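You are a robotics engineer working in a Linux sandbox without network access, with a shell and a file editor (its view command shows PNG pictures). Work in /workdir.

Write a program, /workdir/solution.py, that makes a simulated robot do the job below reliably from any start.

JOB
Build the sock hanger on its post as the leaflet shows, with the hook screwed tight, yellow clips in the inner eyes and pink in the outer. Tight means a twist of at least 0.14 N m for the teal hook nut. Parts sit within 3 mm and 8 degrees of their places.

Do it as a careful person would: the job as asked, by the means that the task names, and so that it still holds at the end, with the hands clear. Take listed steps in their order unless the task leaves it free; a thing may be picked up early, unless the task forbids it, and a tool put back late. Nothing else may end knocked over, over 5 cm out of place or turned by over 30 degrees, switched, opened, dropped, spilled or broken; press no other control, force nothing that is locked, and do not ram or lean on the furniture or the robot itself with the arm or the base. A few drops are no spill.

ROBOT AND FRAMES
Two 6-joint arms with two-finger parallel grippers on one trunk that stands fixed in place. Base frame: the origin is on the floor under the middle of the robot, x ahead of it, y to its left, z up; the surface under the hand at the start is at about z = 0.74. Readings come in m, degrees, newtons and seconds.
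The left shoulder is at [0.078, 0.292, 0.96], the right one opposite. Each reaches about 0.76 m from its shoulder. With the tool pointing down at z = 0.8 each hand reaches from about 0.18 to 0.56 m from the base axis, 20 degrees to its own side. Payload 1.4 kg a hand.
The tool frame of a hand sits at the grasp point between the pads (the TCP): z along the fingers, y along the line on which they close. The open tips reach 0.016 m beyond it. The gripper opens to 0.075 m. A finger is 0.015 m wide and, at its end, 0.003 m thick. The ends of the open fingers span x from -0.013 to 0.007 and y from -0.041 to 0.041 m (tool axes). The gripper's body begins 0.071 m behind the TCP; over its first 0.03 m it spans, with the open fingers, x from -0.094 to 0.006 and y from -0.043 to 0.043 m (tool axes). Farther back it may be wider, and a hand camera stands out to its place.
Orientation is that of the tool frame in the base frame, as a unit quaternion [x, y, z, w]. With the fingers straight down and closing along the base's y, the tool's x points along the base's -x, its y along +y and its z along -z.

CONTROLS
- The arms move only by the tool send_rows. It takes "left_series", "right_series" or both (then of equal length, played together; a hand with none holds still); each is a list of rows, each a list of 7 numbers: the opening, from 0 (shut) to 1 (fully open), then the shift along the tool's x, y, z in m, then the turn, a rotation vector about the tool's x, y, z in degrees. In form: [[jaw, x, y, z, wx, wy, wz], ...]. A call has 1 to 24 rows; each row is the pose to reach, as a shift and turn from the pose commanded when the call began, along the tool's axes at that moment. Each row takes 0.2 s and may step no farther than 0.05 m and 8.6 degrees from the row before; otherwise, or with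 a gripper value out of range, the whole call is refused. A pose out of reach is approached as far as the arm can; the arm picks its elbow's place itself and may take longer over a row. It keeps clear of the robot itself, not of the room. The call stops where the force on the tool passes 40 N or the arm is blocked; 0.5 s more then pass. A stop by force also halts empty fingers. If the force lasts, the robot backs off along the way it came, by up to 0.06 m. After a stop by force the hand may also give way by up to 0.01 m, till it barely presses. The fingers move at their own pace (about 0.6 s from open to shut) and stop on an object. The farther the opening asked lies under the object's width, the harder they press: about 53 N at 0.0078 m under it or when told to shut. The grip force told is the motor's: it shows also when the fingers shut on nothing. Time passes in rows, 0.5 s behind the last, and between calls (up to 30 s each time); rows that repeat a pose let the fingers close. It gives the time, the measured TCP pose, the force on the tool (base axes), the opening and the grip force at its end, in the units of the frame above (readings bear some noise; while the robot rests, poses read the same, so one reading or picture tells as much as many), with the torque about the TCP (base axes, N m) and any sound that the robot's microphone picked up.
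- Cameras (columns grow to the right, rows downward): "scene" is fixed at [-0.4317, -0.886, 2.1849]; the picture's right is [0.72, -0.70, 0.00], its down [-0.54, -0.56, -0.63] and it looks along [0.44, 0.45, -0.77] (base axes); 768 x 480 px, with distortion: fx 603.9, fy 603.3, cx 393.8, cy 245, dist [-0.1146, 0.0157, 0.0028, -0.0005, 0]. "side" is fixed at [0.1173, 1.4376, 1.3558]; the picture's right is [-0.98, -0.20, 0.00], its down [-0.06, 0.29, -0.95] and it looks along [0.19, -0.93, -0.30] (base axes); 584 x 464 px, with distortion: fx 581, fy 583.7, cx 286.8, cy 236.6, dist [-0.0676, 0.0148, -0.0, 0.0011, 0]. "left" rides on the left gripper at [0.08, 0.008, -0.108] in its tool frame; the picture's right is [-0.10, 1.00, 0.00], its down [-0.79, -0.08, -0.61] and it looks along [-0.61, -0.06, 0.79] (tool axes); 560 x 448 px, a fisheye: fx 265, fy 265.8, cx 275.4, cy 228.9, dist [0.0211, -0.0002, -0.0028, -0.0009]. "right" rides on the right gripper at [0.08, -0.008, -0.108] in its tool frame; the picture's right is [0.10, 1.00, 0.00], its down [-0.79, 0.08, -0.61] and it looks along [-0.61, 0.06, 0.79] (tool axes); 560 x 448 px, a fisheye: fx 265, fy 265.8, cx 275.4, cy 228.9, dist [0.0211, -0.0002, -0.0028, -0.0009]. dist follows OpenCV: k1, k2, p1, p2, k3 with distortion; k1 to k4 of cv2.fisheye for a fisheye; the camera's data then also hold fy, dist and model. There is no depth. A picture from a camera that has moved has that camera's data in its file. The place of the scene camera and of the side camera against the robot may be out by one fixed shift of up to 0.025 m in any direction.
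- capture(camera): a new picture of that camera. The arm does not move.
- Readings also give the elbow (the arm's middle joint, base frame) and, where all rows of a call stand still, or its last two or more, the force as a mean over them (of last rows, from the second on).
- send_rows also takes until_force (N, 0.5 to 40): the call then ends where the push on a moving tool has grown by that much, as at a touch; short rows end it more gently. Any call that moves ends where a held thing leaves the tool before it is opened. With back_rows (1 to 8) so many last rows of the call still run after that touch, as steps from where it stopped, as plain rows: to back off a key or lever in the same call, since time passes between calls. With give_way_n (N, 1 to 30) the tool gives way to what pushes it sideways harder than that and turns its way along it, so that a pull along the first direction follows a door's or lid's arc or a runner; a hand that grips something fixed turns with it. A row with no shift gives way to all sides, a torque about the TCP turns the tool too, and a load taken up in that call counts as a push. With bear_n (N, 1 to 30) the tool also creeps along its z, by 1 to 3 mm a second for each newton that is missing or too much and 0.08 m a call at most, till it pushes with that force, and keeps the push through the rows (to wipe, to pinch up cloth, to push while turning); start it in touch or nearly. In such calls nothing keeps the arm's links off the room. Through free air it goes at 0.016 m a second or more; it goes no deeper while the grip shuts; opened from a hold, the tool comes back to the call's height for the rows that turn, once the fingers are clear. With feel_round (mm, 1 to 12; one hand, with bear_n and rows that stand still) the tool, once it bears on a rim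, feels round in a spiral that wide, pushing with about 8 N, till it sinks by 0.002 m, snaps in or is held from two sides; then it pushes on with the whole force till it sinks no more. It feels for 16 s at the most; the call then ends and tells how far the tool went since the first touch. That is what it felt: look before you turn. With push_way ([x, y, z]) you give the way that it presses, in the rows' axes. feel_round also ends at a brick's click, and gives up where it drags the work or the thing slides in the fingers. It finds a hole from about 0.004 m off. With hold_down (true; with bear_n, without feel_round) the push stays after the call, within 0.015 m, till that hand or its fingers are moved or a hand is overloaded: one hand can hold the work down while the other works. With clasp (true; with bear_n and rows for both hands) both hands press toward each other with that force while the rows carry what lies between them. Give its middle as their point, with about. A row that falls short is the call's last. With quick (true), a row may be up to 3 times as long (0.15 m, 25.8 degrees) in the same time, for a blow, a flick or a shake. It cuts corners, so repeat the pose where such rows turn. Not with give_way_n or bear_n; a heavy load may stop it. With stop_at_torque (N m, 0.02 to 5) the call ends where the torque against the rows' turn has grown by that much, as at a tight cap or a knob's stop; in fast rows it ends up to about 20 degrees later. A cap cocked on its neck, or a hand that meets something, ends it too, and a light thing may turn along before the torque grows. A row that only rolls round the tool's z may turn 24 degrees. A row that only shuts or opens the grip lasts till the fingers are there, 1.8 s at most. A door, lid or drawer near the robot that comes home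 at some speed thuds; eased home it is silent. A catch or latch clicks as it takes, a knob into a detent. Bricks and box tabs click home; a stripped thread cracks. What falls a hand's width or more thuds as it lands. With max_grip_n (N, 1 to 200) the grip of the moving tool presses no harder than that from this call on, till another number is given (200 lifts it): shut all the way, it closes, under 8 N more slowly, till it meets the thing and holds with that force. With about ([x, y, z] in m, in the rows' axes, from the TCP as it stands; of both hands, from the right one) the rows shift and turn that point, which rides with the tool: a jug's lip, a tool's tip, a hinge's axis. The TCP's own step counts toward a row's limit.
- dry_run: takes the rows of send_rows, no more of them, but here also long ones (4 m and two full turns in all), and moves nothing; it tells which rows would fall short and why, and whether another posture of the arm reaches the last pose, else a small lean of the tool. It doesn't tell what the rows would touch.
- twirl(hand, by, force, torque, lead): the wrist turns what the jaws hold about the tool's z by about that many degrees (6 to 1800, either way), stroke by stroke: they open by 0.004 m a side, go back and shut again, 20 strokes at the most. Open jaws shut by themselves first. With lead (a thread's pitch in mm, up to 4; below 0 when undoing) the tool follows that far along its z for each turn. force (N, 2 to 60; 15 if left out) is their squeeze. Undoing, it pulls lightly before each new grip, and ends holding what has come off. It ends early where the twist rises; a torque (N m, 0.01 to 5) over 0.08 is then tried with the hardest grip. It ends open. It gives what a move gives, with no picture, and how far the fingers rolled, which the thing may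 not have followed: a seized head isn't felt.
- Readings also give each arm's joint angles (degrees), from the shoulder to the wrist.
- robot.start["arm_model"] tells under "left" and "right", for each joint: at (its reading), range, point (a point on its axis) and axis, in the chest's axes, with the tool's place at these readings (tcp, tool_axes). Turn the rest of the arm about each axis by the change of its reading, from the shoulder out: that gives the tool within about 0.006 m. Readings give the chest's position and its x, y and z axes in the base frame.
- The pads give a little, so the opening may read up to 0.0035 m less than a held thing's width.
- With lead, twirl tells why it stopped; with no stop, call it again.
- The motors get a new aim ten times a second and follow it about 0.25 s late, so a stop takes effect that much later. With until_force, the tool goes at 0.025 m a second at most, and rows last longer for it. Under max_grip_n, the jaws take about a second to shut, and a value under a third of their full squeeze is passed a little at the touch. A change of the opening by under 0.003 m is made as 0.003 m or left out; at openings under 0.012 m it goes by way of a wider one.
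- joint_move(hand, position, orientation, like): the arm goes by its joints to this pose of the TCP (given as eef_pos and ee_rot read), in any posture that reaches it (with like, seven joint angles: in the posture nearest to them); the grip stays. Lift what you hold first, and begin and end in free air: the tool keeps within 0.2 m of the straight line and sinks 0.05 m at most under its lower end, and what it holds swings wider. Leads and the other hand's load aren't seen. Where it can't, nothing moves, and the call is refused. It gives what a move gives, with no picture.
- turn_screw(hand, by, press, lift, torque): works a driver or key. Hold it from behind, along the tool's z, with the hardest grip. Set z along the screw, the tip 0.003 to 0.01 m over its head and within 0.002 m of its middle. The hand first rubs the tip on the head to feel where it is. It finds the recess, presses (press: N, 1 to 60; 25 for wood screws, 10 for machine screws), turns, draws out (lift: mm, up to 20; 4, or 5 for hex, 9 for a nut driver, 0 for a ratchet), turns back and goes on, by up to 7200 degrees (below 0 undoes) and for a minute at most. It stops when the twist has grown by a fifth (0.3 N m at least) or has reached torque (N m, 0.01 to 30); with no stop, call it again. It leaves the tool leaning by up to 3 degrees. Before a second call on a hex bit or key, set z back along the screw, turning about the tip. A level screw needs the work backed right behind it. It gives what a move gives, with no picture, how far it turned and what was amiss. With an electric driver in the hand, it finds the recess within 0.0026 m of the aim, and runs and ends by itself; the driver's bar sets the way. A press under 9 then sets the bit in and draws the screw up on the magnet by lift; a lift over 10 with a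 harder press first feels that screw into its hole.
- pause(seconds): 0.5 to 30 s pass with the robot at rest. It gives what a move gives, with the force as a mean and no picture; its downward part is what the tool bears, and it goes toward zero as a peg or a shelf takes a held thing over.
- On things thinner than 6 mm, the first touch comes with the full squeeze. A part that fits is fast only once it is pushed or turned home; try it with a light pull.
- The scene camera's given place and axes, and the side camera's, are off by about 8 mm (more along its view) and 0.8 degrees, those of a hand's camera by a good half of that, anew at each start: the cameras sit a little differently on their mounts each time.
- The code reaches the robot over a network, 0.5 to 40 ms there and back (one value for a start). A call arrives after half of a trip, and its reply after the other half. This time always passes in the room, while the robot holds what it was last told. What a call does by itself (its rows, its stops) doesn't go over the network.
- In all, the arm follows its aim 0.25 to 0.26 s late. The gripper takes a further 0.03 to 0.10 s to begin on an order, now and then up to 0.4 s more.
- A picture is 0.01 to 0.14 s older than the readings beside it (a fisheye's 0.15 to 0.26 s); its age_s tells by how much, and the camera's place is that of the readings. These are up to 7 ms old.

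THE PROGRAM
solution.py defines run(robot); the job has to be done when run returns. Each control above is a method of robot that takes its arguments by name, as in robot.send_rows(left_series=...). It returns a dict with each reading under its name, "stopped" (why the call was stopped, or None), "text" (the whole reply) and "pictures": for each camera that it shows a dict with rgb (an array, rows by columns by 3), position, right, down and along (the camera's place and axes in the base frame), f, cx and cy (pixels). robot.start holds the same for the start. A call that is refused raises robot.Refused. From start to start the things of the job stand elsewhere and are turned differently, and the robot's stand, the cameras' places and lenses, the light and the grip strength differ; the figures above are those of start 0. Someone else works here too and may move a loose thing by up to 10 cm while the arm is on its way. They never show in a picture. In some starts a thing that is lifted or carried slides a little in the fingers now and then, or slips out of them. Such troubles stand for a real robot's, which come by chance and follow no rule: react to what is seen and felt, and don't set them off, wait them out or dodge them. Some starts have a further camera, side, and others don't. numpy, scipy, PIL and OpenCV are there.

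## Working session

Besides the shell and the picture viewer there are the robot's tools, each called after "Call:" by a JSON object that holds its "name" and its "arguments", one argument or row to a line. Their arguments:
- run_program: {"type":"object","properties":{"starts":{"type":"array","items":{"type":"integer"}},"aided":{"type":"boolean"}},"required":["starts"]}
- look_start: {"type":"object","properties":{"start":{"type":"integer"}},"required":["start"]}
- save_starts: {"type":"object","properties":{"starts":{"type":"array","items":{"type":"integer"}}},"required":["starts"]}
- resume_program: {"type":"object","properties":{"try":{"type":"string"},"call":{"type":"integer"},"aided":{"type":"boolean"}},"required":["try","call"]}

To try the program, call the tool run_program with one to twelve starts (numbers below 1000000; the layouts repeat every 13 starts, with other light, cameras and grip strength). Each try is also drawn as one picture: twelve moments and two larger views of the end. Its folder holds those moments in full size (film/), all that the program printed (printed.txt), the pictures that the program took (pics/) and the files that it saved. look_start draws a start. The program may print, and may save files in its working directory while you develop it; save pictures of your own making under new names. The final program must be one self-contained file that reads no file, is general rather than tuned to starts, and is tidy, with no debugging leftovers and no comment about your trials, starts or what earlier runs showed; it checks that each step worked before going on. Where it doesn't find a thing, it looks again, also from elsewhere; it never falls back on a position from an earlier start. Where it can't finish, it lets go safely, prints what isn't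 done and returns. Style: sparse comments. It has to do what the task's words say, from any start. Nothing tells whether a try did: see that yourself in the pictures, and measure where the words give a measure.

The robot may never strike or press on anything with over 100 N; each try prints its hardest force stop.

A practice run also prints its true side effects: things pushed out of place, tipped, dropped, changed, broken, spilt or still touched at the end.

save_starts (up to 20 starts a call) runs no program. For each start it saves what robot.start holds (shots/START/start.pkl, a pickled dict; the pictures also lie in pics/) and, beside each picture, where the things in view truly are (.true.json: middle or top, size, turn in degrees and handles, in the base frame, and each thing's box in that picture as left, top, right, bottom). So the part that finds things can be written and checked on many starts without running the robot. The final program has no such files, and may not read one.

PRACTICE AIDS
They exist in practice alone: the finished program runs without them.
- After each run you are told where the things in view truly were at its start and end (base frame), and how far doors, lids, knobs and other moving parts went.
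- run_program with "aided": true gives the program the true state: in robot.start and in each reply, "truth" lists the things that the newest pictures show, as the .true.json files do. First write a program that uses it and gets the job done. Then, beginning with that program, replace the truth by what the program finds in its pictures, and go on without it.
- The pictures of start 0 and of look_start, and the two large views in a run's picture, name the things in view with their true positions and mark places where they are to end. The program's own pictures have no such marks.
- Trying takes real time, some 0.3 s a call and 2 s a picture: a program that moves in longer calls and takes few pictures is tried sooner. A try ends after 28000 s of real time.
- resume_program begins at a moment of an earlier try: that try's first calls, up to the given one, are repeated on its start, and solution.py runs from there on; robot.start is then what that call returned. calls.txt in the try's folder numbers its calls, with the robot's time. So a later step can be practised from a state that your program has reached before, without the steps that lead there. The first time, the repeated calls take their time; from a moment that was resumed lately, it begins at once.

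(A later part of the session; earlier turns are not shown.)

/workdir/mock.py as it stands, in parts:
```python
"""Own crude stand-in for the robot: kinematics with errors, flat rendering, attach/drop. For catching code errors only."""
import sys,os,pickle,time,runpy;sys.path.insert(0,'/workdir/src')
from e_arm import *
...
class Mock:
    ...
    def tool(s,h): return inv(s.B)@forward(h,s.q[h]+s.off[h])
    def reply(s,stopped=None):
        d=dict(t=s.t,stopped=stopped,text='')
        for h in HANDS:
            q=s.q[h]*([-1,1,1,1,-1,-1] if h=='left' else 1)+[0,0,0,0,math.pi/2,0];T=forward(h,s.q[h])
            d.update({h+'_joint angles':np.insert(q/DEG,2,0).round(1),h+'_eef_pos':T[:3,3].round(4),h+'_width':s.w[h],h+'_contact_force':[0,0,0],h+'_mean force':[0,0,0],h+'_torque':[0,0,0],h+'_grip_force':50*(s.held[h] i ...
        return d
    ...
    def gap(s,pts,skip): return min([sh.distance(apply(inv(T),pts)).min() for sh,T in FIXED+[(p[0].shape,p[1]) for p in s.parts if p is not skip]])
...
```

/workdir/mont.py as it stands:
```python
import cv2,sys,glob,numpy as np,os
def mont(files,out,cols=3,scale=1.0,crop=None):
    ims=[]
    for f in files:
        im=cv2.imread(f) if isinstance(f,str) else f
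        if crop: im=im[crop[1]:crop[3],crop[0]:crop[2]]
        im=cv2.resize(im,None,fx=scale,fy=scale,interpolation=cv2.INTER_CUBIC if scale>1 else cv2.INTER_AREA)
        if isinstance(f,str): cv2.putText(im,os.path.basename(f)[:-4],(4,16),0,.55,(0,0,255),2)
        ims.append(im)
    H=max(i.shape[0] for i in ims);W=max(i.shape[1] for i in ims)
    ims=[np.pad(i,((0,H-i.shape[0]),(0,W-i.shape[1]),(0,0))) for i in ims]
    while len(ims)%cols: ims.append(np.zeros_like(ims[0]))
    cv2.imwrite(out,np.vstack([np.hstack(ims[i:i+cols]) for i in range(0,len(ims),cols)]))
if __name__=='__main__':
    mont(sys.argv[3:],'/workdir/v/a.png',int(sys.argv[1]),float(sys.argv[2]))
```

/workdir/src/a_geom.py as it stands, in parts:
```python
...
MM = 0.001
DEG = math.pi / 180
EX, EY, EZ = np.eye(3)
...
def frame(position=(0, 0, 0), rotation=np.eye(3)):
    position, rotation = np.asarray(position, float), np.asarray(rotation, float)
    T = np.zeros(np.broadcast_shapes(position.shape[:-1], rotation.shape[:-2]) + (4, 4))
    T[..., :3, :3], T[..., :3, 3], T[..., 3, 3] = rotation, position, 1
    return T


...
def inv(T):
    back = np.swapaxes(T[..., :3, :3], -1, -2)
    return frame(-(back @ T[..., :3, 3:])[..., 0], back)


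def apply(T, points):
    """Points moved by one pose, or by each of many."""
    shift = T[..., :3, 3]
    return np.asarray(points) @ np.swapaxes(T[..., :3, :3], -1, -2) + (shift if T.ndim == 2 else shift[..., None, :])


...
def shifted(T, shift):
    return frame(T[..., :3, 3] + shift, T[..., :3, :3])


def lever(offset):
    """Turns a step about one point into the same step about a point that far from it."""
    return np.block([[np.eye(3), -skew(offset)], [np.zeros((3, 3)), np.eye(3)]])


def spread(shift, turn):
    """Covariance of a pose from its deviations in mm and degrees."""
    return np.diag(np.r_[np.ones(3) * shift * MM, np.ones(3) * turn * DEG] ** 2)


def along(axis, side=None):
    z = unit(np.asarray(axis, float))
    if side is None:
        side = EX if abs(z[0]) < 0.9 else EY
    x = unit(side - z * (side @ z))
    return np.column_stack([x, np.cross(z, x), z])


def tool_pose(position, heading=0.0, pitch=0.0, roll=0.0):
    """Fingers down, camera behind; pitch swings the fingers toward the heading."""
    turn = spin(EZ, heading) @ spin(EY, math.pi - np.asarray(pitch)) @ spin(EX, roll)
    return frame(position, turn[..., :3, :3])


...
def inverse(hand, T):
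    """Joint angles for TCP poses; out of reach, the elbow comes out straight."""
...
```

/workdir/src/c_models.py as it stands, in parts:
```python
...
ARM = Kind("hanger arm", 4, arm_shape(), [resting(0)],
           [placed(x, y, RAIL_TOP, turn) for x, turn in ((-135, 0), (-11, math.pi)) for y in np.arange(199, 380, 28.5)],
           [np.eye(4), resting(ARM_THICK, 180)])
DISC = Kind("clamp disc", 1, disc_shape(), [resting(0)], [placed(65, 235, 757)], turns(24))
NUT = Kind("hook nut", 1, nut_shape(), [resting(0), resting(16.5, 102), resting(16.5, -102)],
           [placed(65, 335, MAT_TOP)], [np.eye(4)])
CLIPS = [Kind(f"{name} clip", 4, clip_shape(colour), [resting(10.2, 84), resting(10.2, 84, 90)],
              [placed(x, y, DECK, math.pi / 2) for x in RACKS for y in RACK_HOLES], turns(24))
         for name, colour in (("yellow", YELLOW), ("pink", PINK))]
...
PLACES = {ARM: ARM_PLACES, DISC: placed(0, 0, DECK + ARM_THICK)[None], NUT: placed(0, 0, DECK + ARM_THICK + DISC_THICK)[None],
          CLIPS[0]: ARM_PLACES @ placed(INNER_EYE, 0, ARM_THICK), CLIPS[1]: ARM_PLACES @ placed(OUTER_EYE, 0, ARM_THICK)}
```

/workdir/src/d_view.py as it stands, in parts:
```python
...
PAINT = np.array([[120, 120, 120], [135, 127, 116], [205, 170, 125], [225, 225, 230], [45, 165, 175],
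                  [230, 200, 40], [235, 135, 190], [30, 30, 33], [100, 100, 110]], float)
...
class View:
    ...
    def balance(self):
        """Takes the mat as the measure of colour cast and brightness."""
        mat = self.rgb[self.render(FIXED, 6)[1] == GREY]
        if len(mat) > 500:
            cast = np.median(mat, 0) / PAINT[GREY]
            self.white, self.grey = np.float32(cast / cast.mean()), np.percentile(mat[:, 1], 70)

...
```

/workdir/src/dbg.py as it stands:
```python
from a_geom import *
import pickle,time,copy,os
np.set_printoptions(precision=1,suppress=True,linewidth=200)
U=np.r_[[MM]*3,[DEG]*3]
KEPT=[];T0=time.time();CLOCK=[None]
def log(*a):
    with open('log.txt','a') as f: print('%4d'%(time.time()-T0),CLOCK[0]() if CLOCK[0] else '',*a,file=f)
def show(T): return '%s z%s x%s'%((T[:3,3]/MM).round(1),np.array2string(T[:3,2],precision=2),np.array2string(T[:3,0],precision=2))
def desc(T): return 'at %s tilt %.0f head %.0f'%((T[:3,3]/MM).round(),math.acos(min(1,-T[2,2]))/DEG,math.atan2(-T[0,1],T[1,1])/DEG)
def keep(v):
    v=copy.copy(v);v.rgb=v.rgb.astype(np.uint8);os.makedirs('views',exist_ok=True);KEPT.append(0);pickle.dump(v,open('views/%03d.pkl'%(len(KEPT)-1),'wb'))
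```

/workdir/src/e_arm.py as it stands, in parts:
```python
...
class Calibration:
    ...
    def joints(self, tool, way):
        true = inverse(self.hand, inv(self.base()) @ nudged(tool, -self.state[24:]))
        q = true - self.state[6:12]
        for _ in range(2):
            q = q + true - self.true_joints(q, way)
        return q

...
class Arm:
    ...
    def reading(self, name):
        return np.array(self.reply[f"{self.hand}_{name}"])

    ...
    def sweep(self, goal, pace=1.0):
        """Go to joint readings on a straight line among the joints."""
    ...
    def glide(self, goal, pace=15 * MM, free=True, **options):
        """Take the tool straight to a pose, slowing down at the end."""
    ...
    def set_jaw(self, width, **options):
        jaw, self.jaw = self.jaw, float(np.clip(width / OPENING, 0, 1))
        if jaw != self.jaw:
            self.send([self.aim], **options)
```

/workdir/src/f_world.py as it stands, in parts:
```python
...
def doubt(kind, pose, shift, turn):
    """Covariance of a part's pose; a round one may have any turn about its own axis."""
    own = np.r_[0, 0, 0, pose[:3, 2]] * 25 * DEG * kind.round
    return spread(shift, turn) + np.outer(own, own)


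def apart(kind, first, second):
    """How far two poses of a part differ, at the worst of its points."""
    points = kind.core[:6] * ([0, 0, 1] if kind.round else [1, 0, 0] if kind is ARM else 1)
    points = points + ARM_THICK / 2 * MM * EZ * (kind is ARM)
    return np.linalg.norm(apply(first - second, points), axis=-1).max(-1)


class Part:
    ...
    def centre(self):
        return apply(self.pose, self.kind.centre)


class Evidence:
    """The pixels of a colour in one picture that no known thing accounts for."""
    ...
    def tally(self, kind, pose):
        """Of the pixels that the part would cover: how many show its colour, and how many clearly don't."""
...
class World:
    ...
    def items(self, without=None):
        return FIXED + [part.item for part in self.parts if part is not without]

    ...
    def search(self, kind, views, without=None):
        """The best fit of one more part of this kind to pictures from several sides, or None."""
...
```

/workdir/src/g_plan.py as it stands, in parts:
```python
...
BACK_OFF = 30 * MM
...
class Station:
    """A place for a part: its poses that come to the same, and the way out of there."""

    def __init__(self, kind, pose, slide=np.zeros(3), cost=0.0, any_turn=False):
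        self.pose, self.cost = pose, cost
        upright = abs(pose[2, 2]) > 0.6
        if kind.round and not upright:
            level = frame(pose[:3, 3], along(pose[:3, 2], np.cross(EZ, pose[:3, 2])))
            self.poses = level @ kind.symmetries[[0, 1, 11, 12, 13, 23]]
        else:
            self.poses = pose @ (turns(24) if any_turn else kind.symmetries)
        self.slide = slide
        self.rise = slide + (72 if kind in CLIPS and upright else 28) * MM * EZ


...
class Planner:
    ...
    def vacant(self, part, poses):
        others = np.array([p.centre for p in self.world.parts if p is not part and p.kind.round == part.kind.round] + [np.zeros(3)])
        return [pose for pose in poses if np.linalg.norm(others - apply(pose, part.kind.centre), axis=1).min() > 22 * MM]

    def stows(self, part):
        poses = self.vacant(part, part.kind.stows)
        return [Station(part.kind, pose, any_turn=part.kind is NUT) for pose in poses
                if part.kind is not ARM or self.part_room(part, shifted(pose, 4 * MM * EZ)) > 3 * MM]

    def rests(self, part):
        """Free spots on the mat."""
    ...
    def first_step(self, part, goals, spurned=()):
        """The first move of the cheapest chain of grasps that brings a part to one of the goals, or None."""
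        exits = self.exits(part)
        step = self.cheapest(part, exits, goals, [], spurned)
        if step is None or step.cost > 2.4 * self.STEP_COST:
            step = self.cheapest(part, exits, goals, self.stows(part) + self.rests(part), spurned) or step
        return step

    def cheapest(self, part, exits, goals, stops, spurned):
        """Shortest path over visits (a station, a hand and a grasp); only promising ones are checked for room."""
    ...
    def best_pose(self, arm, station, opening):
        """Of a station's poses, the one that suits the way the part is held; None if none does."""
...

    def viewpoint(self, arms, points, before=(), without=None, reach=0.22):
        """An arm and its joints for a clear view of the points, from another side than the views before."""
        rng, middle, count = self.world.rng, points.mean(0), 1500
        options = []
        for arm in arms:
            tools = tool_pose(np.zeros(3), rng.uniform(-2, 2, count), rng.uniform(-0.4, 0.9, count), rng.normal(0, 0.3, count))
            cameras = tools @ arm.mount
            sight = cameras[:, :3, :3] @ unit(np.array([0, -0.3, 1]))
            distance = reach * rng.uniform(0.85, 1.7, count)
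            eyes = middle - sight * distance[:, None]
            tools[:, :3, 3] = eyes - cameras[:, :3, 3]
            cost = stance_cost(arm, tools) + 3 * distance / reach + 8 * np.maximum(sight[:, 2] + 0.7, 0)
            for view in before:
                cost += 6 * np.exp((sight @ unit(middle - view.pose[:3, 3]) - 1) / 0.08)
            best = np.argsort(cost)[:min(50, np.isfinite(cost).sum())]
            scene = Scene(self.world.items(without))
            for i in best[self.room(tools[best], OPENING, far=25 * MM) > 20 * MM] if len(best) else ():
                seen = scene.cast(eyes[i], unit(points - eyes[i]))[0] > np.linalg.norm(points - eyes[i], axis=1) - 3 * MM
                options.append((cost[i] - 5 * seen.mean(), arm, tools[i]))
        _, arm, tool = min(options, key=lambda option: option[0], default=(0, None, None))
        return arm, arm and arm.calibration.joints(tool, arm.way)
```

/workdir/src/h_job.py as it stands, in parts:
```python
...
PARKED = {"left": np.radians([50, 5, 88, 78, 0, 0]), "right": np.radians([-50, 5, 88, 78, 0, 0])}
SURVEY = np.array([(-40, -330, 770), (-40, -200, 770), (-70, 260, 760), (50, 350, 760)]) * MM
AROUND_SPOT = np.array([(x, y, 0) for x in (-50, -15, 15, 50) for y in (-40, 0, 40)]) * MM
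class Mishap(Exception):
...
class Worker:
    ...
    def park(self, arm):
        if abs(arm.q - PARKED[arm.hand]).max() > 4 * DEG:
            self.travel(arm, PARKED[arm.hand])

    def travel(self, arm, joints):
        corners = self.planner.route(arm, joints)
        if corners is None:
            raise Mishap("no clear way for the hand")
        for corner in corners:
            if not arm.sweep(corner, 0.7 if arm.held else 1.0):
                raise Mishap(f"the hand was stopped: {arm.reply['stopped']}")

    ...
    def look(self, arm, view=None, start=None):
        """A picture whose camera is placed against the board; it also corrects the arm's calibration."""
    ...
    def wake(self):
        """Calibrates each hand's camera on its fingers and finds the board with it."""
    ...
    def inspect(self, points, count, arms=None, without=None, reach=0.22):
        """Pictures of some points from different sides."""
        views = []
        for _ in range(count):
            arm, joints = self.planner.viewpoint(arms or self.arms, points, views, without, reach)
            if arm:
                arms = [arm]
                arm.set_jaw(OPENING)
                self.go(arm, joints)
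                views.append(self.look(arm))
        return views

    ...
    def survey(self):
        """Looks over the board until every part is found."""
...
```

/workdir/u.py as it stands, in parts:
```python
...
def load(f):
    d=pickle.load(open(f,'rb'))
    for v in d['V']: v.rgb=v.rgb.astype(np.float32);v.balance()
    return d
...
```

View /workdir/v/a.png

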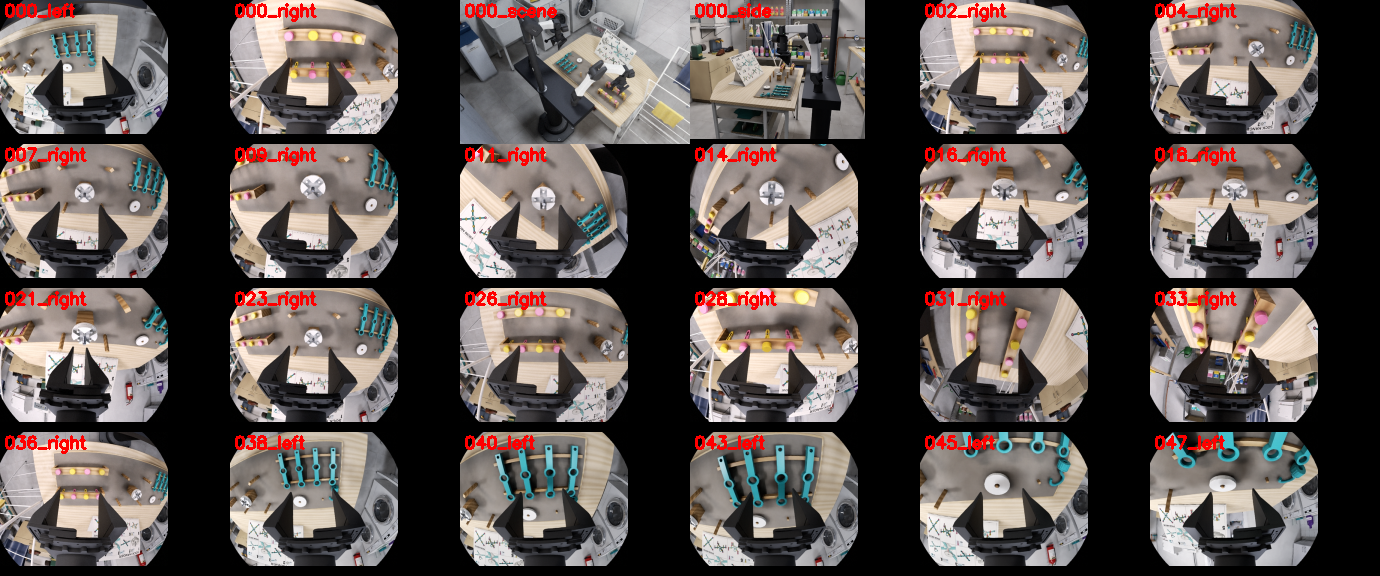

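```bash
cd /workdir; python3 - <<'E'
import re
p='src/g_plan.py';s=open(p).read()
s=s.replace('''    """A place for a part: its poses that come to the same, and the way out of there."""

    def __init__(self, kind, pose, slide=np.zeros(3), cost=0.0, any_turn=False):
        self.pose, self.cost = pose, cost
''','''    """A place for a part: its poses that come to the same, the way out, and the heights at which it has to go in."""

    def __init__(self, kind, pose, slide=np.zeros(3), cost=0.0, any_turn=False, entries=()):
        self.pose, self.cost, self.entries = pose, cost, entries
''')
s=s.replace('''        return [Station(part.kind, pose, any_turn=part.kind is NUT) for pose in poses
''','''        entries = {ARM: (), DISC: (8,), NUT: (11,)}.get(part.kind, ENTRIES[part.kind])
        return [Station(part.kind, pose, any_turn=part.kind is NUT, entries=entries) for pose in poses
''')
open(p,'w').write(s)
p='src/c_models.py';s=open(p).read()
s+='''ENTRIES = {ARM: (9,), DISC: (20,), NUT: (12,), CLIPS[0]: (60, 10), CLIPS[1]: (60, 10)}
'''
open(p,'w').write(s)
E
cat > src/i_skills.py <<'E'
from h_job import *


# ---------------------------------------------------------------- taking and putting

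BACK = frame(-BACK_OFF * EZ)


class Lost(Mishap):
    pass


def unspun(kind, pose, like):
    """The pose of a round part, turned about its own axis to be like another."""
    return frame(pose[:3, 3], along(pose[:3, 2], like[:3, 0])) if kind.round else pose


class Handler(Worker):
    """Takes parts and puts them down, watching each step."""

    def confirm(self, part, views, prior, cover, spans=(12, 6, 3)):
        """Fits a part near a pose; None if the pictures show that it isn't there."""
        kind = part.kind
        fit = self.world.fit(kind, views, prior, cover, part, spans=spans)
        fit.pose = unspun(kind, fit.pose, prior)
        shown, missing = sum(Evidence(self.world, view, kind.colour, part).tally(kind, fit.pose) for view in views)
        log("confirm", kind.name, "%.2f" % fit.share, fit.count, shown, missing, gap(fit.pose, prior) / U)  # dbg
        if missing > 0.12 * shown + 15 or (fit.share < 0.55 and fit.count > 10):
            return None
        return fit

    def refit(self, part, views):
        fit = self.confirm(part, views, part.pose, part.cover + doubt(part.kind, part.pose, 0.8, 0.8))
        if fit is None:
            raise Lost(f"the {part.kind.name} is not where it was")
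        part.pose, part.cover = fit.pose, fit.cover

    def relocate(self, part):
        """Looks for a part round its last place, then everywhere."""
        middle = np.r_[part.centre[:2], min(part.centre[2], 0.8)]
        spots = [middle] + sorted(SURVEY, key=lambda spot: np.linalg.norm(spot - middle))
        views = []
        for spot in spots:
            views += self.inspect(spot + AROUND_SPOT, 3, without=part)
            fit = self.world.search(part.kind, views[-6:], part)
            if fit:
                part.pose, part.cover = fit.pose, fit.cover
                log("relocated", part.kind.name, show(fit.pose), "%.2f" % fit.share, fit.count)  # dbg
                return
        raise Mishap(f"a {part.kind.name} was not found")

    def watch_hold(self, arm):
        """Looks at the board and at the part in the fingers."""
        part, view = arm.held, self.look(arm)
        if arm.width < arm.grip - 3 * MM:
            raise Lost(f"the {part.kind.name} slipped out")
        to_board = lever(part.pose[:3, 3] - arm.tool[:3, 3]) @ np.kron(np.eye(2), arm.tool[:3, :3])
        fits = []
        for shift, turn, span in (((0.7, 0.3, 0.7), (1, 2, 1), 10), ((5, 0.6, 5), (3, 12, 3), 30)):
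            cover = to_board @ spread(shift, turn) @ to_board.T + doubt(part.kind, part.pose, 0, 0)
            fits.append(self.confirm(part, [view], part.pose, cover, (span, 6, 3)))
            if fits[-1] and fits[-1].share > 0.8:
                break
        fit = max(fits, key=lambda fit: fit.share + 0.1 * (fit is fits[0]) if fit else -1)
        if fit is None:
            raise Lost(f"the {part.kind.name} is askew in the fingers")
        part.pose, arm.hold = fit.pose, inv(arm.tool) @ fit.pose
        truth(part)  # dbg

    def reach(self, arm, tool, **options):
        if not arm.glide(tool, **options):
            raise Lost(f"the hand was stopped: {arm.reply['stopped']}")

    def take(self, part, step):
        arm, grasp = step.arm, inv(part.pose) @ step.tool
        self.park(self.arms[arm is self.arms[0]])
        arm.set_jaw(step.opening)
        self.travel(arm, arm.calibration.joints(step.tool @ BACK, arm.way))
        for back in (12 * MM, 0):
            self.refit(part, [self.look(arm)])
            self.reach(arm, part.pose @ grasp @ frame(-back * EZ))
        miss = apply(inv(part.pose @ grasp), arm.tool[:3, 3])
        arm.set_jaw(0)
        log("grip", "%.1f of %.1f" % (arm.width / MM, step.width / MM), "miss", miss / MM)  # dbg
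        if not -4 * MM < arm.width - step.width < 3 * MM:
            raise Lost(f"the {part.kind.name} was not caught")
        arm.held, arm.grip, arm.hold = part, arm.width, frame(miss * [-1, 0, -1]) @ inv(grasp)
        for shift in (step.source.slide, step.source.rise):
            if shift.any():
                self.reach(arm, shifted(part.pose, shift) @ inv(arm.hold), free=shift is step.source.rise)
        self.watch_hold(arm)

    def line_up(self, arm, pose, tip, tolerance):
        """Brings the held part to a pose from above, until its tip is seen to be there."""
        part = arm.held
        for _ in range(5):
            self.reach(arm, pose @ inv(arm.hold))
            self.watch_hold(arm)
            miss = apply(part.pose, tip) - apply(pose, tip)
            log("line", miss / MM, gap(part.pose, pose)[3:] / DEG)  # dbg
            if np.linalg.norm(miss[:2]) < tolerance:
                return
            self.reach(arm, shifted(pose, 5 * MM * EZ) @ inv(arm.hold))

    def put(self, arm, station, opening):
        part = arm.held
        pose = self.planner.best_pose(arm, station, opening)
        if pose is None:
            raise Lost(f"the {part.kind.name} can't be put down as it is held")
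        self.travel(arm, arm.calibration.joints(shifted(pose, station.rise) @ inv(arm.hold), arm.way))
        self.watch_hold(arm)
        for _ in range(6):
            for height in station.entries:
                tip = -height * MM * EZ * (part.kind in CLIPS)
                self.line_up(arm, shifted(pose, (height + 2.5) * MM * EZ), tip, 2 * MM if height > 50 else 0.45 * MM)
            self.reach(arm, shifted(pose, -1.5 * MM * EZ) @ inv(arm.hold), pace=4 * MM, free=False)
            self.watch_hold(arm)
            miss = gap(part.pose, pose)
            log("seat", miss / U, arm.reading("contact_force"))  # dbg
            if miss[2] < 2.5 * MM or not station.entries:
                break
        self.let_go(arm, opening)

    def let_go(self, arm, opening):
        part = arm.held
        arm.set_jaw(opening)
        arm.held = None
        self.reach(arm, arm.tool @ BACK)
        part.cover = doubt(part.kind, part.pose, 1, 1.5)
        self.refit(part, [self.look(arm)])
        truth(part)  # dbg
E
cat >> src/dbg.py <<'E'

STATE=dict(truth=None,calls=0)
def truth(part):
    tr=STATE['truth']
    if not tr: return
    hub=STATE.setdefault('hub',None) or next((t['centre'] for t in tr if t['name']=='hanger hub'),None)
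    if hub is None: return
    STATE['hub']=hub;sh=part.kind.shape;mine=apply(part.pose,(sh.low+sh.high)/2)
    c=[(np.array(t['centre'])-[hub[0],hub[1],0],t) for t in tr if part.kind.name.split()[-1] in t['name'] and (part.kind.name.split()[0] in t['name'])]
    if c:
        p,t=min(c,key=lambda x:np.linalg.norm(x[0]-mine));log('   TRUTH',p/MM,'yaw',t.get('yaw'),'tilt',t.get('tilt'),'mine-true',(mine-p)/MM)
class Proxy:
    def __init__(s,robot): s.robot=robot;s.start=robot.start;s.Refused=robot.Refused;s.t=robot.start.get('t',0);CLOCK[0]=lambda:'c%d t%.0f'%(STATE['calls'],s.t);STATE['truth']=robot.start.get('truth')
    def __getattr__(s,name):
        def f(**kw):
            r=getattr(s.robot,name)(**kw);STATE['calls']+=1;s.t=r.get('t',s.t);STATE['truth']=r.get('truth',STATE['truth'])
            if name!='capture':
                with open('replies.txt','a') as o: print('---',STATE['calls'],name,{k:v for k,v in kw.items() if 'series' not in k},'\n',r.get('text'),file=o)
                if r.get('stopped'): log('STOPPED',r['stopped'])
                if r.get('sound') or r.get('heard'): log('SOUND',r.get('sound') or r.get('heard'))
            return r
        return f
def checkpoint(w):
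    import c_models as c,io
    class P(pickle.Pickler):
        def persistent_id(s,o):
            if isinstance(o,c.Kind): return o.name
            if isinstance(o,Proxy): return 'robot'
            if isinstance(o,dict) and 'pictures' in o: return 'reply'
    os.makedirs('cp',exist_ok=True)
    with open('cp/%d.pkl'%STATE['calls'],'wb') as f: P(f).dump((w,STATE['calls'],STATE.get('hub')))
    log('CHECKPOINT',STATE['calls'])
def restore(file,robot):
    import c_models as c
    class P(pickle.Unpickler):
        def persistent_load(s,n): return robot if n=='robot' else (robot and robot.start) if n=='reply' else next(k for k in c.KINDS if k.name==n)
    w,STATE['calls'],STATE['hub']=P(open(file,'rb')).load();return w
E
cat > solution.py <<'E'
import sys; sys.path.insert(0,'/workdir/src')
from i_skills import *
def run(robot):
    robot=Proxy(robot)
    w=Handler(robot);w.wake()
    a=w.arms[1];a.sweep(inverse('right',tool_pose([.42,-.2,.93],10*DEG,75*DEG)));w.look(a);a.sweep(PARKED['right'])
    w.survey();checkpoint(w)
    for kind in (ARM,ARM,ARM,ARM,DISC):
        for _ in range(3):
            todo=[p for p in w.world.parts if p.kind is kind and not p.done]
            part=min(todo,key=lambda p:np.linalg.norm(p.centre[:2]))
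            goals=[Station(kind,p,entries=ENTRIES[kind]) for p in w.planner.vacant(part,PLACES[kind])]
            step=w.planner.first_step(part,goals);log('STEP',kind.name,step.arm.hand,desc(step.tool),show(step.target.pose),step.cost)
            w.take(part,step);checkpoint(w);w.put(step.arm,step.target,step.opening)
            part.done=step.target in goals;checkpoint(w)
            if part.done: break
E
rm -f /tmp/mock/log.txt; time python3 mock.py 0 2>&1 | tail -20; grep -v "^ *[0-9]* c[0-9]* t[0-9]* \(look\|found\|confirm\|CHECK\)" /tmp/mock/log.txt | head -60
```

```text
/workdir/src/d_view.py:102: RuntimeWarning: invalid value encountered in divide
  self.white, self.grey = np.float32(cast / cast.mean()), np.percentile(mat[:, 1], 70)
MOCK hit -2.1 left [ 22. 349. 825.] None
MOCK hit -2.1 left [ 20. 350. 825.] None
MOCK hit -2.9 left [ 17. 349. 825.] None
MOCK hit -1.8 right [ 33.  34. 827.] hanger arm
MOCK hit -1.8 right [ 34. -34. 828.] hanger arm
MOCK hit -1.3 right [-36.  35. 827.] hanger arm
MOCK hit -1.5 right [-35.  35. 827.] hanger arm
MOCK hit -1.5 left [-50. 343. 770.] hanger arm
MOCK hit -2.0 left [-50. 343. 769.] hanger arm
MOCK hit -2.0 left [-54. 342. 769.] hanger arm
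MOCK hit -1.9 right [-31. -31. 831.] hanger arm
mock: sim 251 s, 219 calls, real 98 s
   3 c9 t8 board [np.float64(0.9)] 689
   6 c17 t16 board [np.float64(0.9)] 618
  39 c42 t69 STEP hanger arm right at [-109.  199.  771.] tilt 20 head 0 [ 14.5  14.5 817. ] z[0. 0. 1.] x[0.71 0.71 0.  ] 6.158572834864711
  42 c51 t83 grip 14.0 of 14.0 miss [-0.5  0.  -0.2]
  45 c58 t90 line [-0.8 -0.9 -0.7] [-0.3  0.1  0.1]
  45 c61 t92 line [ 0.8  0.4 -0.3] [ 0.1 -0.  -0. ]
  46 c64 t94 line [0.7 0.3 0.8] [-0.  -0.1 -0. ]
  47 c67 t96 line [-0.5 -0.1 -0.4] [-0.1  0.1 -0. ]
  48 c70 t99 line [-0.2  0.2  0.2] [-0. -0.  0.]
  49 c72 t100 seat [-0.5  0.2 -1.6  0.1  0.3 -0. ] [0 0 0]
  50 c75 t103 STEP hanger arm right at [-108.  256.  771.] tilt 20 head 0 [ 14.5 -14.5 817. ] z[0. 0. 1.] x[ 0.71 -0.71  0.  ] 6.144849941119451
  51 c82 t109 grip 14.0 of 14.0 miss [-0.5  0.4  0. ]
  54 c90 t118 line [-0.7  1.5 -0.6] [0.  0.1 0.1]
  55 c93 t121 line [0.2 0.1 0.3] [ 0.   0.1 -0.1]
  56 c95 t122 seat [ 0.6  0.2 -1.3  0.2 -0.2 -0.1] [0 0 0]
  57 c98 t124 STEP hanger arm right at [-107.  313.  771.] tilt 10 head 0 [-14.5  14.5 817. ] z[0. 0. 1.] x[-0.71  0.71  0.  ] 6.939163413531643
  59 c105 t132 grip 16.5 of 14.0 miss [-0.4 -0.6  1.1]
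  61 c112 t142 line [-0.2  0.5 -0.2] [ 0.  -0.   0.1]
  62 c115 t144 line [-0.2  0.5  0.5] [ 0.  -0.   0.1]
  63 c118 t147 line [-0.2  0.5  0.1] [0.  0.  0.1]
  63 c121 t149 line [-0.6  0.1 -0.3] [-0.1  0.1  0.1]
  64 c124 t151 line [-0.4  0.3 -0.5] [-0.1  0.   0.1]
  65 c127 t154 seat [-0.3  0.3 -1.4 -0.   0.1  0.1] [0 0 0]
  66 c130 t156 STEP hanger arm left at [-49. 370. 771.] tilt 10 head -0 [-135.   341.5  759. ] z[0. 0. 1.] x[1. 0. 0.] 15.31216834782025
  69 c140 t171 grip 14.0 of 14.0 miss [ 0.1  0.4 -0.1]
  71 c146 t176 seat [-0.6  0.8 -1.7  0.   0.1  0.1] [0 0 0]
  73 c149 t179 STEP hanger arm left at [-55. 342. 769.] tilt 0 head 0 [-135.   341.5  759. ] z[0. 0. 1.] x[1. 0. 0.] 15.418436892849584
  75 c155 t184 grip 14.1 of 14.0 miss [-1.3 -0.2 -0.4]
  77 c161 t189 seat [ 0.4  0.2 -1.2  0.1 -0.   0. ] [0 0 0]
  78 c164 t191 STEP hanger arm right at [-112.  342.  775.] tilt 10 head -180 [-14.5 -14.5 817. ] z[0. 0. 1.] x[-0.71 -0.71  0.  ] 9.051043136543184
  80 c172 t206 grip 14.0 of 14.0 miss [-1.1 -0.3  0.9]
  83 c181 t218 line [ 0.6 -0.   0.3] [ 0.2 -0.1 -0.2]
  84 c184 t220 line [ 0.5  0.1 -0.4] [-0.  -0.1 -0. ]
  85 c187 t222 line [0.7 0.2 0.8] [ 0.  -0.2 -0. ]
  86 c190 t225 line [ 0.1 -0.   0.4] [-0.1 -0.  -0. ]
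  86 c192 t226 seat [-0.4 -0.3 -1.8 -0.1  0.  -0. ] [0 0 0]
  88 c195 t229 STEP clamp disc right at [ 63. 232. 773.] tilt 30 head 64 [  0.   0. 827.] z[0. 0. 1.] x[1. 0. 0.] 7.829803696396733
  89 c204 t238 grip 57.0 of 57.0 miss [ 1.5 -0.3  0.7]
  92 c211 t245 line [-0.5 -0.  -0. ] [-0. -0.  0.]
  93 c214 t247 line [0.2 0.1 0.4] [-0.  -0.1  0. ]
  94 c216 t249 seat [-0.1 -0.  -1.7 -0.1  0.   0. ] [0 0 0]
real	1m39.008s
user	2m4.199s
sys	0m16.387s
```

```bash
cd /workdir; python3 - <<'E'
p='src/d_view.py';s=open(p).read()
s=s.replace("cast = np.median(mat, 0) / PAINT[GREY]","cast = (np.median(mat, 0) + 1) / PAINT[GREY]")
open(p,'w').write(s)
p='src/g_plan.py';s=open(p).read()
s=s.replace("step = self.cheapest(part, exits, goals, self.stows(part) + self.rests(part), spurned) or step",
"""stops = [s for s in self.stows(part) + self.rests(part) if apart(part.kind, s.pose, part.pose) > 10 * MM]
            step = self.cheapest(part, exits, goals, stops, spurned) or step""")
s=s.replace("""            for view in before:
                cost +=""","""            cost[tools[:, 2, 3] < lowest] = np.inf
            for view in before:
                cost +=""").replace("def viewpoint(self, arms, points, before=(), without=None, reach=0.22):","def viewpoint(self, arms, points, before, without, reach, lowest):")
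open(p,'w').write(s)
p='src/h_job.py';s=open(p).read()
s=s.replace("without=None, reach=0.22):","without=None, reach=0.22, lowest=0.865):").replace("views, without, reach)","views, without, reach, lowest)")
open(p,'w').write(s)
E
cat > lg.sh <<'E'
#!/bin/bash
# lg.sh RUN [exclude-regex]: compact log
grep -v -E " (${2:-look|found|confirm|CHECK})" runs/$1*/log.txt -h | cut -c1-170 | sed 's/^ *[0-9]* //'
E
chmod +x lg.sh
```

```text
(no output)
```

Call:
{"name": "run_program", "arguments": {
  "starts": [0],
  "aided": true
}}

```text
start 0: the program crashed; ended at 335 s after 206 calls; force stops 0; side effects: hanger disc is still touched; picture: runs/012_start0/film.png
truly, at the start (base frame, m): teal hanger arm middle [0.35, 0.21, 0.764], turned 0.0 degrees; yellow sock clip middle [0.33, -0.365, 0.794], turned -90.0 degrees; pink sock clip middle [0.33, -0.419, 0.794], turned -90.0 degrees; teal hanger arm middle [0.35, 0.153, 0.764], turned 0.0 degrees; yellow sock clip middle [0.33, -0.473, 0.794], turned -90.0 degrees; pink sock clip middle [0.33, -0.527, 0.794], turned -90.0 degrees; teal hanger arm middle [0.35, 0.096, 0.764], turned 0.0 degrees; yellow sock clip middle [0.44, -0.419, 0.794], turned -90.0 degrees; pink sock clip middle [0.44, -0.365, 0.794], turned -90.0 degrees; teal hanger arm middle [0.35, 0.039, 0.764], turned 0.0 degrees; yellow sock clip middle [0.44, -0.527, 0.794], turned -90.0 degrees; pink sock clip middle [0.44, -0.473, 0.794], turned -90.0 degrees; white clamp disc middle [0.49, 0.075, 0.761], turned -90.0 degrees; teal hook nut middle [0.466, 0.224, 0.759], turned 94.0 degrees; hanger hub middle [0.425, -0.16, 0.82], turned -90.0 degrees; brown work board middle [0.405, -0.16, 0.778], turned -90.0 degrees
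truly, at the end (base frame, m): teal hanger arm middle [0.368, -0.217, 0.822], turned -135.0 degrees; yellow sock clip middle [0.33, -0.365, 0.794], turned -90.0 degrees; pink sock clip middle [0.33, -0.419, 0.794], turned -90.0 degrees; teal hanger arm middle [0.369, -0.104, 0.822], turned 135.0 degrees; yellow sock clip middle [0.33, -0.473, 0.794], turned -90.0 degrees; pink sock clip middle [0.33, -0.527, 0.794], turned -90.0 degrees; teal hanger arm middle [0.481, -0.216, 0.822], turned -45.0 degrees; yellow sock clip middle [0.44, -0.419, 0.794], turned -90.0 degrees; pink sock clip middle [0.44, -0.365, 0.794], turned -90.0 degrees; teal hanger arm middle [0.48, -0.103, 0.822], turned 46.0 degrees; yellow sock clip middle [0.44, -0.527, 0.794], turned -90.0 degrees; pink sock clip middle [0.44, -0.473, 0.794], turned -90.0 degrees; white clamp disc middle [0.491, 0.074, 0.788], turned -89.0 degrees; teal hook nut middle [0.466, 0.224, 0.759], turned 94.0 degrees; hanger hub middle [0.425, -0.16, 0.82], turned -90.0 degrees; brown work board middle [0.405, -0.16, 0.778], turned -90.0 degrees
truly, parts that move: teal gift box left lid wing turns from 90 (shut) to 0 (open) degrees: 0 at the start, 0 to 0 on the way, 0 at the end; teal gift box lid turns from 90 (shut) to 0 (open) degrees: -0 at the start, -0 to -0 on the way, -0 at the end
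Traceback (most recent call last):
  File "solution.py", line 14, in run
    w.take(part,step);checkpoint(w);w.put(step.arm,step.target,step.opening)
    ~~~~~~^^^^^^^^^^^
  File "/workdir/src/i_skills.py", line 91, in take
    self.watch_hold(arm)
    ~~~~~~~~~~~~~~~^^^^^
  File "/workdir/src/i_skills.py", line 66, in watch_hold
    raise Lost(f"the {part.kind.name} is askew in the fingers")
i_skills.Lost: the clamp disc is askew in the fingers
```

```bash
cd /workdir; ./lg.sh 012 "look|found|CHECK|confirm" | cut -c1-140| head -90; grep confirm runs/012_start0/log.txt | tail -14 | cut -c1-110; ls runs/012_start0/pics | grep png | sed -n '9,13p'; ls runs/012_start0/pics | tail -4; tail -32 runs/012_start0/replies.txt | cut -c1-200 | head -24
```

```text
c9 t10 board [np.float64(0.31), np.float64(0.37), np.float64(0.85)] 639
c17 t20 board [np.float64(0.89)] 628
c57 t144 STEP hanger arm right at [-108.  199.  771.] tilt 20 head 0 [ 14.5  14.5 817. ] z[0. 0. 1.] x[0.71 0.71 0.  ] 6.17838895870991
c65 t161 grip 13.2 of 14.0 miss [-2.1  1.5 -1.5]
c67 t162    TRUTH [-77. 195. 786.] yaw -1.0 tilt 1 mine-true [ 1.7 -0.1 -0.6]
c70 t167    TRUTH [ 58.  57. 852.] yaw 45.0 tilt 1 mine-true [ 0.6  1.1 -1.3]
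c72 t169    TRUTH [ 54.  55. 835.] yaw 45.0 tilt 0 mine-true [ 1.3  1.  -0.5]
c72 t169 line [-1.7 -0.9  1.1] [ 0.1  0.2 -0.1]
c75 t172    TRUTH [ 55.  57. 833.] yaw 45.0 tilt 1 mine-true [2.3 0.6 1.7]
c75 t172 line [0.4 0.6 1.4] [-0.1  0.2  0.1]
c78 t174    TRUTH [ 58.  57. 835.] yaw 45.0 tilt 1 mine-true [ 1.5  1.  -0.9]
c78 t174 line [2.6 1.1 0.2] [ 0.2 -0.4  0. ]
c81 t177    TRUTH [ 56.  57. 835.] yaw 45.0 tilt 0 mine-true [2.5 0.9 0.5]
c81 t177 line [1.5 1.1 1.7] [ 0.3 -0.2 -0.2]
c84 t180    TRUTH [ 56.  57. 835.] yaw 46.0 tilt 1 mine-true [ 1.1  0.4 -0. ]
c84 t180 line [0.5 0.2 1.2] [ 0.2 -0.2  0.4]
c87 t183    TRUTH [ 55.  57. 822.] yaw 46.0 tilt 0 mine-true [ 1.2  0.1 -0.2]
c87 t183 seat [-0.6  0.1  0.1 -0.   0.5  0.1] [-0.1 -0.2  1.1]
c90 t186    TRUTH [ 55.  57. 822.] yaw 46.0 tilt 0 mine-true [ 2.2  1.4 -1.2]
c90 t186 STEP hanger arm right at [-108.  256.  771.] tilt 20 head -0 [ 14.5 -14.5 817. ] z[0. 0. 1.] x[ 0.71 -0.71  0.  ] 6.124143301615741
c97 t195 grip 13.2 of 14.0 miss [-1.1 -0.6  0.7]
c99 t196    TRUTH [-75. 256. 790.] yaw 0.0 tilt 0 mine-true [ 1.4  0.4 -0.5]
c103 t203    TRUTH [ 56. -56. 851.] yaw -45.0 tilt 0 mine-true [ 1.3 -0.6  0.4]
c105 t205    TRUTH [ 55. -56. 834.] yaw -45.0 tilt 1 mine-true [ 1.2 -0.3 -0.1]
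c105 t205 line [-0.7  0.6  0.6] [-0.   0.3 -0. ]
c108 t208    TRUTH [ 57. -56. 833.] yaw -45.0 tilt 0 mine-true [ 0.3 -1.  -0.2]
c108 t208 line [ 0.5 -0.1 -0.6] [ 0.3 -0.2 -0. ]
c111 t210    TRUTH [ 57. -54. 834.] yaw -45.0 tilt 0 mine-true [ 1.4 -1.1  0.7]
c111 t210 line [1.5 1.8 1.2] [ 0.4 -0.5  0.1]
c114 t213    TRUTH [ 56. -55. 833.] yaw -45.0 tilt 0 mine-true [ 1.1 -1.  -0.3]
c114 t213 line [ 0.1  0.9 -0.6] [ 0.3 -0.   0.1]
c117 t215    TRUTH [ 59. -55. 837.] yaw -45.0 tilt 1 mine-true [ 1.1 -0.7 -0.2]
c117 t215 line [3.2 1.2 2.8] [ 0.5 -1.   0.1]
c120 t219    TRUTH [ 56. -56. 823.] yaw -45.0 tilt 1 mine-true [ 0.7 -1.1 -0.9]
c120 t219 seat [-0.1 -0.   0.5  0.2  0.3 -0.2] [ 1.1 -0.2  0.7]
c123 t222    TRUTH [ 56. -56. 822.] yaw -45.0 tilt 0 mine-true [ 1.9 -2.1 -1.4]
c123 t222 STEP hanger arm right at [-107.  313.  771.] tilt 10 head -0 [-14.5  14.5 817. ] z[0. 0. 1.] x[-0.71  0.71  0.  ] 6.95385819902126
c130 t231 grip 13.2 of 14.0 miss [-1.   0.1 -0.8]
c132 t233    TRUTH [-73. 314. 792.] yaw 0.0 tilt 1 mine-true [ 1.2  0.1 -0.6]
c135 t240    TRUTH [-57.  58. 851.] yaw 135.0 tilt 1 mine-true [-1.   1.7 -0.4]
c137 t242    TRUTH [-56.  55. 832.] yaw 135.0 tilt 1 mine-true [-1.2  1.2 -0.2]
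c137 t242 line [-0.4 -0.7 -2.2] [-0.   0.6  0. ]
c140 t245    TRUTH [-56.  56. 833.] yaw 135.0 tilt 1 mine-true [-0.2  1.1 -0.2]
c140 t245 line [ 0.6  0.1 -0.7] [ 0.2 -0.2 -0.2]
c143 t248    TRUTH [-57.  56. 835.] yaw 135.0 tilt 1 mine-true [-0.4  1.5 -0.3]
c143 t248 line [-0.4  0.6  1.6] [-0.1 -0.4  0.1]
c146 t250    TRUTH [-57.  56. 831.] yaw 135.0 tilt 1 mine-true [-0.2  0.9  0.8]
c146 t250 line [-0.3  0.1 -2. ] [-0.2  0.5  0.1]
c148 t252    TRUTH [-56.  56. 821.] yaw 135.0 tilt 1 mine-true [-0.8  1.1  0.6]
c148 t252 seat [-0.1  0.  -0.9  0.2  0.4 -0.2] [1.2 0.2 1.2]
c151 t255    TRUTH [-56.  56. 822.] yaw 135.0 tilt 0 mine-true [-1.6  1.5 -1.3]
c151 t255 STEP hanger arm left at [-54. 370. 771.] tilt 0 head -0 [-135.   341.5  759. ] z[0. 0. 1.] x[1. 0. 0.] 15.782099458374097
c161 t273 grip 13.2 of 14.0 miss [ 0.   1.1 -0.1]
c163 t275    TRUTH [-74. 371. 791.] yaw 0.0 tilt 0 mine-true [-0.   0.5 -0.4]
c165 t277    TRUTH [-75. 343. 793.] yaw 0.0 tilt 1 mine-true [-0.2 -0.  -0.2]
c167 t279    TRUTH [-76. 342. 764.] yaw 0.0 tilt 1 mine-true [ 0.9 -0.3  0.3]
c167 t279 seat [-0.1  0.3  0.4  0.2  0.1 -0.1] [0.4 0.4 2.6]
c170 t282    TRUTH [-76. 342. 764.] yaw 0.0 tilt 0 mine-true [ 1.  -0.3  0.2]
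c170 t282 STEP hanger arm right at [-111.  342.  774.] tilt 10 head 180 [-14.5 -14.5 817. ] z[0. 0. 1.] x[-0.71 -0.71  0.  ] 9.3073939614540
c178 t299 grip 13.0 of 14.0 miss [-0.8  1.3 -2. ]
c180 t300    TRUTH [-75. 340. 786.] yaw 0.0 tilt 0 mine-true [ 0.4 -0.1 -0.2]
c185 t310    TRUTH [-54. -55. 850.] yaw -135.0 tilt 0 mine-true [-0.3 -0.9  0.4]
c187 t312    TRUTH [-55. -56. 834.] yaw -135.0 tilt 0 mine-true [-0.7 -0.3 -0.2]
c187 t312 line [1.1 0.7 0.6] [ 0.1 -0.2  0.1]
c190 t315    TRUTH [-56. -56. 833.] yaw -135.0 tilt 0 mine-true [-0.7 -0.7 -0.4]
c190 t315 line [ 0.3  0.2 -0.7] [ 0.1 -0.1 -0.1]
c192 t317    TRUTH [-56. -57. 822.] yaw -135.0 tilt 1 mine-true [-0.8 -0.3 -0. ]
c192 t317 seat [ 0.1 -0.4 -0.2 -0.1  0.1 -0. ] [0.7 0.6 2.6]
c195 t320    TRUTH [-56. -57. 822.] yaw -135.0 tilt 0 mine-true [-0.8 -0.1  0.1]
c195 t320 STEP clamp disc right at [ 64. 234. 773.] tilt 20 head 48 [  0.   0. 827.] z[0. 0. 1.] x[1. 0. 0.] 7.820082692409866
c204 t333 grip 55.4 of 57.0 miss [2.2 0.9 0.5]
 584 c167 t279 confirm hanger arm 0.83 86 6808 39 [-0.   0.2  0.1  0.2  0.  -0.1]
 593 c170 t282 confirm hanger arm 0.89 121 5451 20 [ 0.1  0.1  0.1  0.1  0.3 -0.1]
 608 c174 t294 confirm hanger arm 0.90 133 4381 33 [ 0.2 -0.1  0.1 -0.1 -0.1 -0.1]
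 612 c176 t296 confirm hanger arm 0.87 132 6276 7 [-0.1  0.  -0.2 -0.1 -0.  -0. ]
 631 c180 t300 confirm hanger arm 0.97 121 6455 55 [ 0.   0.1 -0.5  0.6  0.2 -0.2]
 652 c185 t310 confirm hanger arm 0.98 121 6385 35 [-0.1 -0.   0.1  0.2  0.1  0.1]
 658 c187 t312 confirm hanger arm 0.98 124 6450 45 [ 0.   0.  -0.   0.   0.1 -0. ]
 664 c190 t315 confirm hanger arm 0.98 124 6482 47 [-0.  -0.   0.2  0.1 -0.1 -0. ]
 671 c192 t317 confirm hanger arm 0.96 127 6474 47 [ 0. -0. -0. -0.  0. -0.]
 681 c195 t320 confirm hanger arm 0.97 148 4503 58 [ 0.   0.2  0.4 -0.  -0.4  0. ]
 692 c200 t328 confirm clamp disc 0.92 71 4225 121 [-1.7 -2.1 -0.3  4.5 -3.5 -0.1]
 695 c202 t330 confirm clamp disc 0.85 66 4445 179 [-0.7 -0.7 -0.   0.3 -0.5 -0. ]
 707 c206 t335 confirm clamp disc 0.68 50 3521 1095 [-0.2 -0.5  0.1 -0.2 -0.5 -0.1]
 707 c206 t335 confirm clamp disc 0.68 54 3514 1057 [ 0.5 -0.5 -0.3 -1.  -1.3 -0.2]
018_left.png
020_left.png
024_right.png
028_right.png
032_right.png
231_right.json
231_right.png
235_right.json
235_right.png
right_ee_rot: [-0.425, 0.866, 0.105, 0.241]
right_contact_force: [0.9, 1.8, 3.0]
right_mean force: [0.78, 0.94, 2.54]
right_torque: [-0.06, 0.02, -0.01]
right_width: 0.0554
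right_grip_force: 53.0
right_joint angles: [41.4, 60.1, 0.0, 62.5, 27.1, 85.8, -9.7]
right_elbow: [0.247, -0.135, 1.0921]
right joints allow a turn about the tool's z of: [130.0, -110.0]
chest position: [-0.0002, 0.0, 0.96]
chest axes: [[1.0, 0.0, 0.0001], [0.0, 1.0, 0.0], [-0.0001, 0.0, 1.0]]
--- 205 send_rows {} 
 t: 334.6
left_eef_pos: [0.2435, 0.5184, 1.0293]
left_ee_rot: [-0.421, 0.903, 0.033, 0.076]
left_contact_force: [0.4, -0.1, -1.5]
left_torque: [0.05, 0.0, 0.02]
left_width: 0.0281
left_grip_force: 0.1
left_joint angles: [-50.1, 4.7, 0.0, 87.5, 78.3, 89.6, -0.1]
left_elbow: [0.087, 0.3321, 1.2231]
right_eef_pos: [0.4868, 0.0792, 0.8089]
right_ee_rot: [-0.427, 0.864, 0.104, 0.245]
right_contact_force: [0.2, 1.8, -1.9]
```

```bash
cd /workdir; python3 -c "
from mont import mont
import cv2,glob
R='runs/012_start0/pics/'
f=sorted(glob.glob(R+'*.png'))
a=cv2.imread(R+'024_right.png')
mont([cv2.resize(cv2.rotate(a,cv2.ROTATE_180),None,fx=1.6,fy=1.6,interpolation=cv2.INTER_CUBIC)[:,60:840],cv2.resize(cv2.imread(f[-1])[120:420,130:430],None,fx=2.3,fy=2.3,interpolation=cv2.INTER_CUBIC)],'v/a.png',2,1)"
```

```text
(no output)
```

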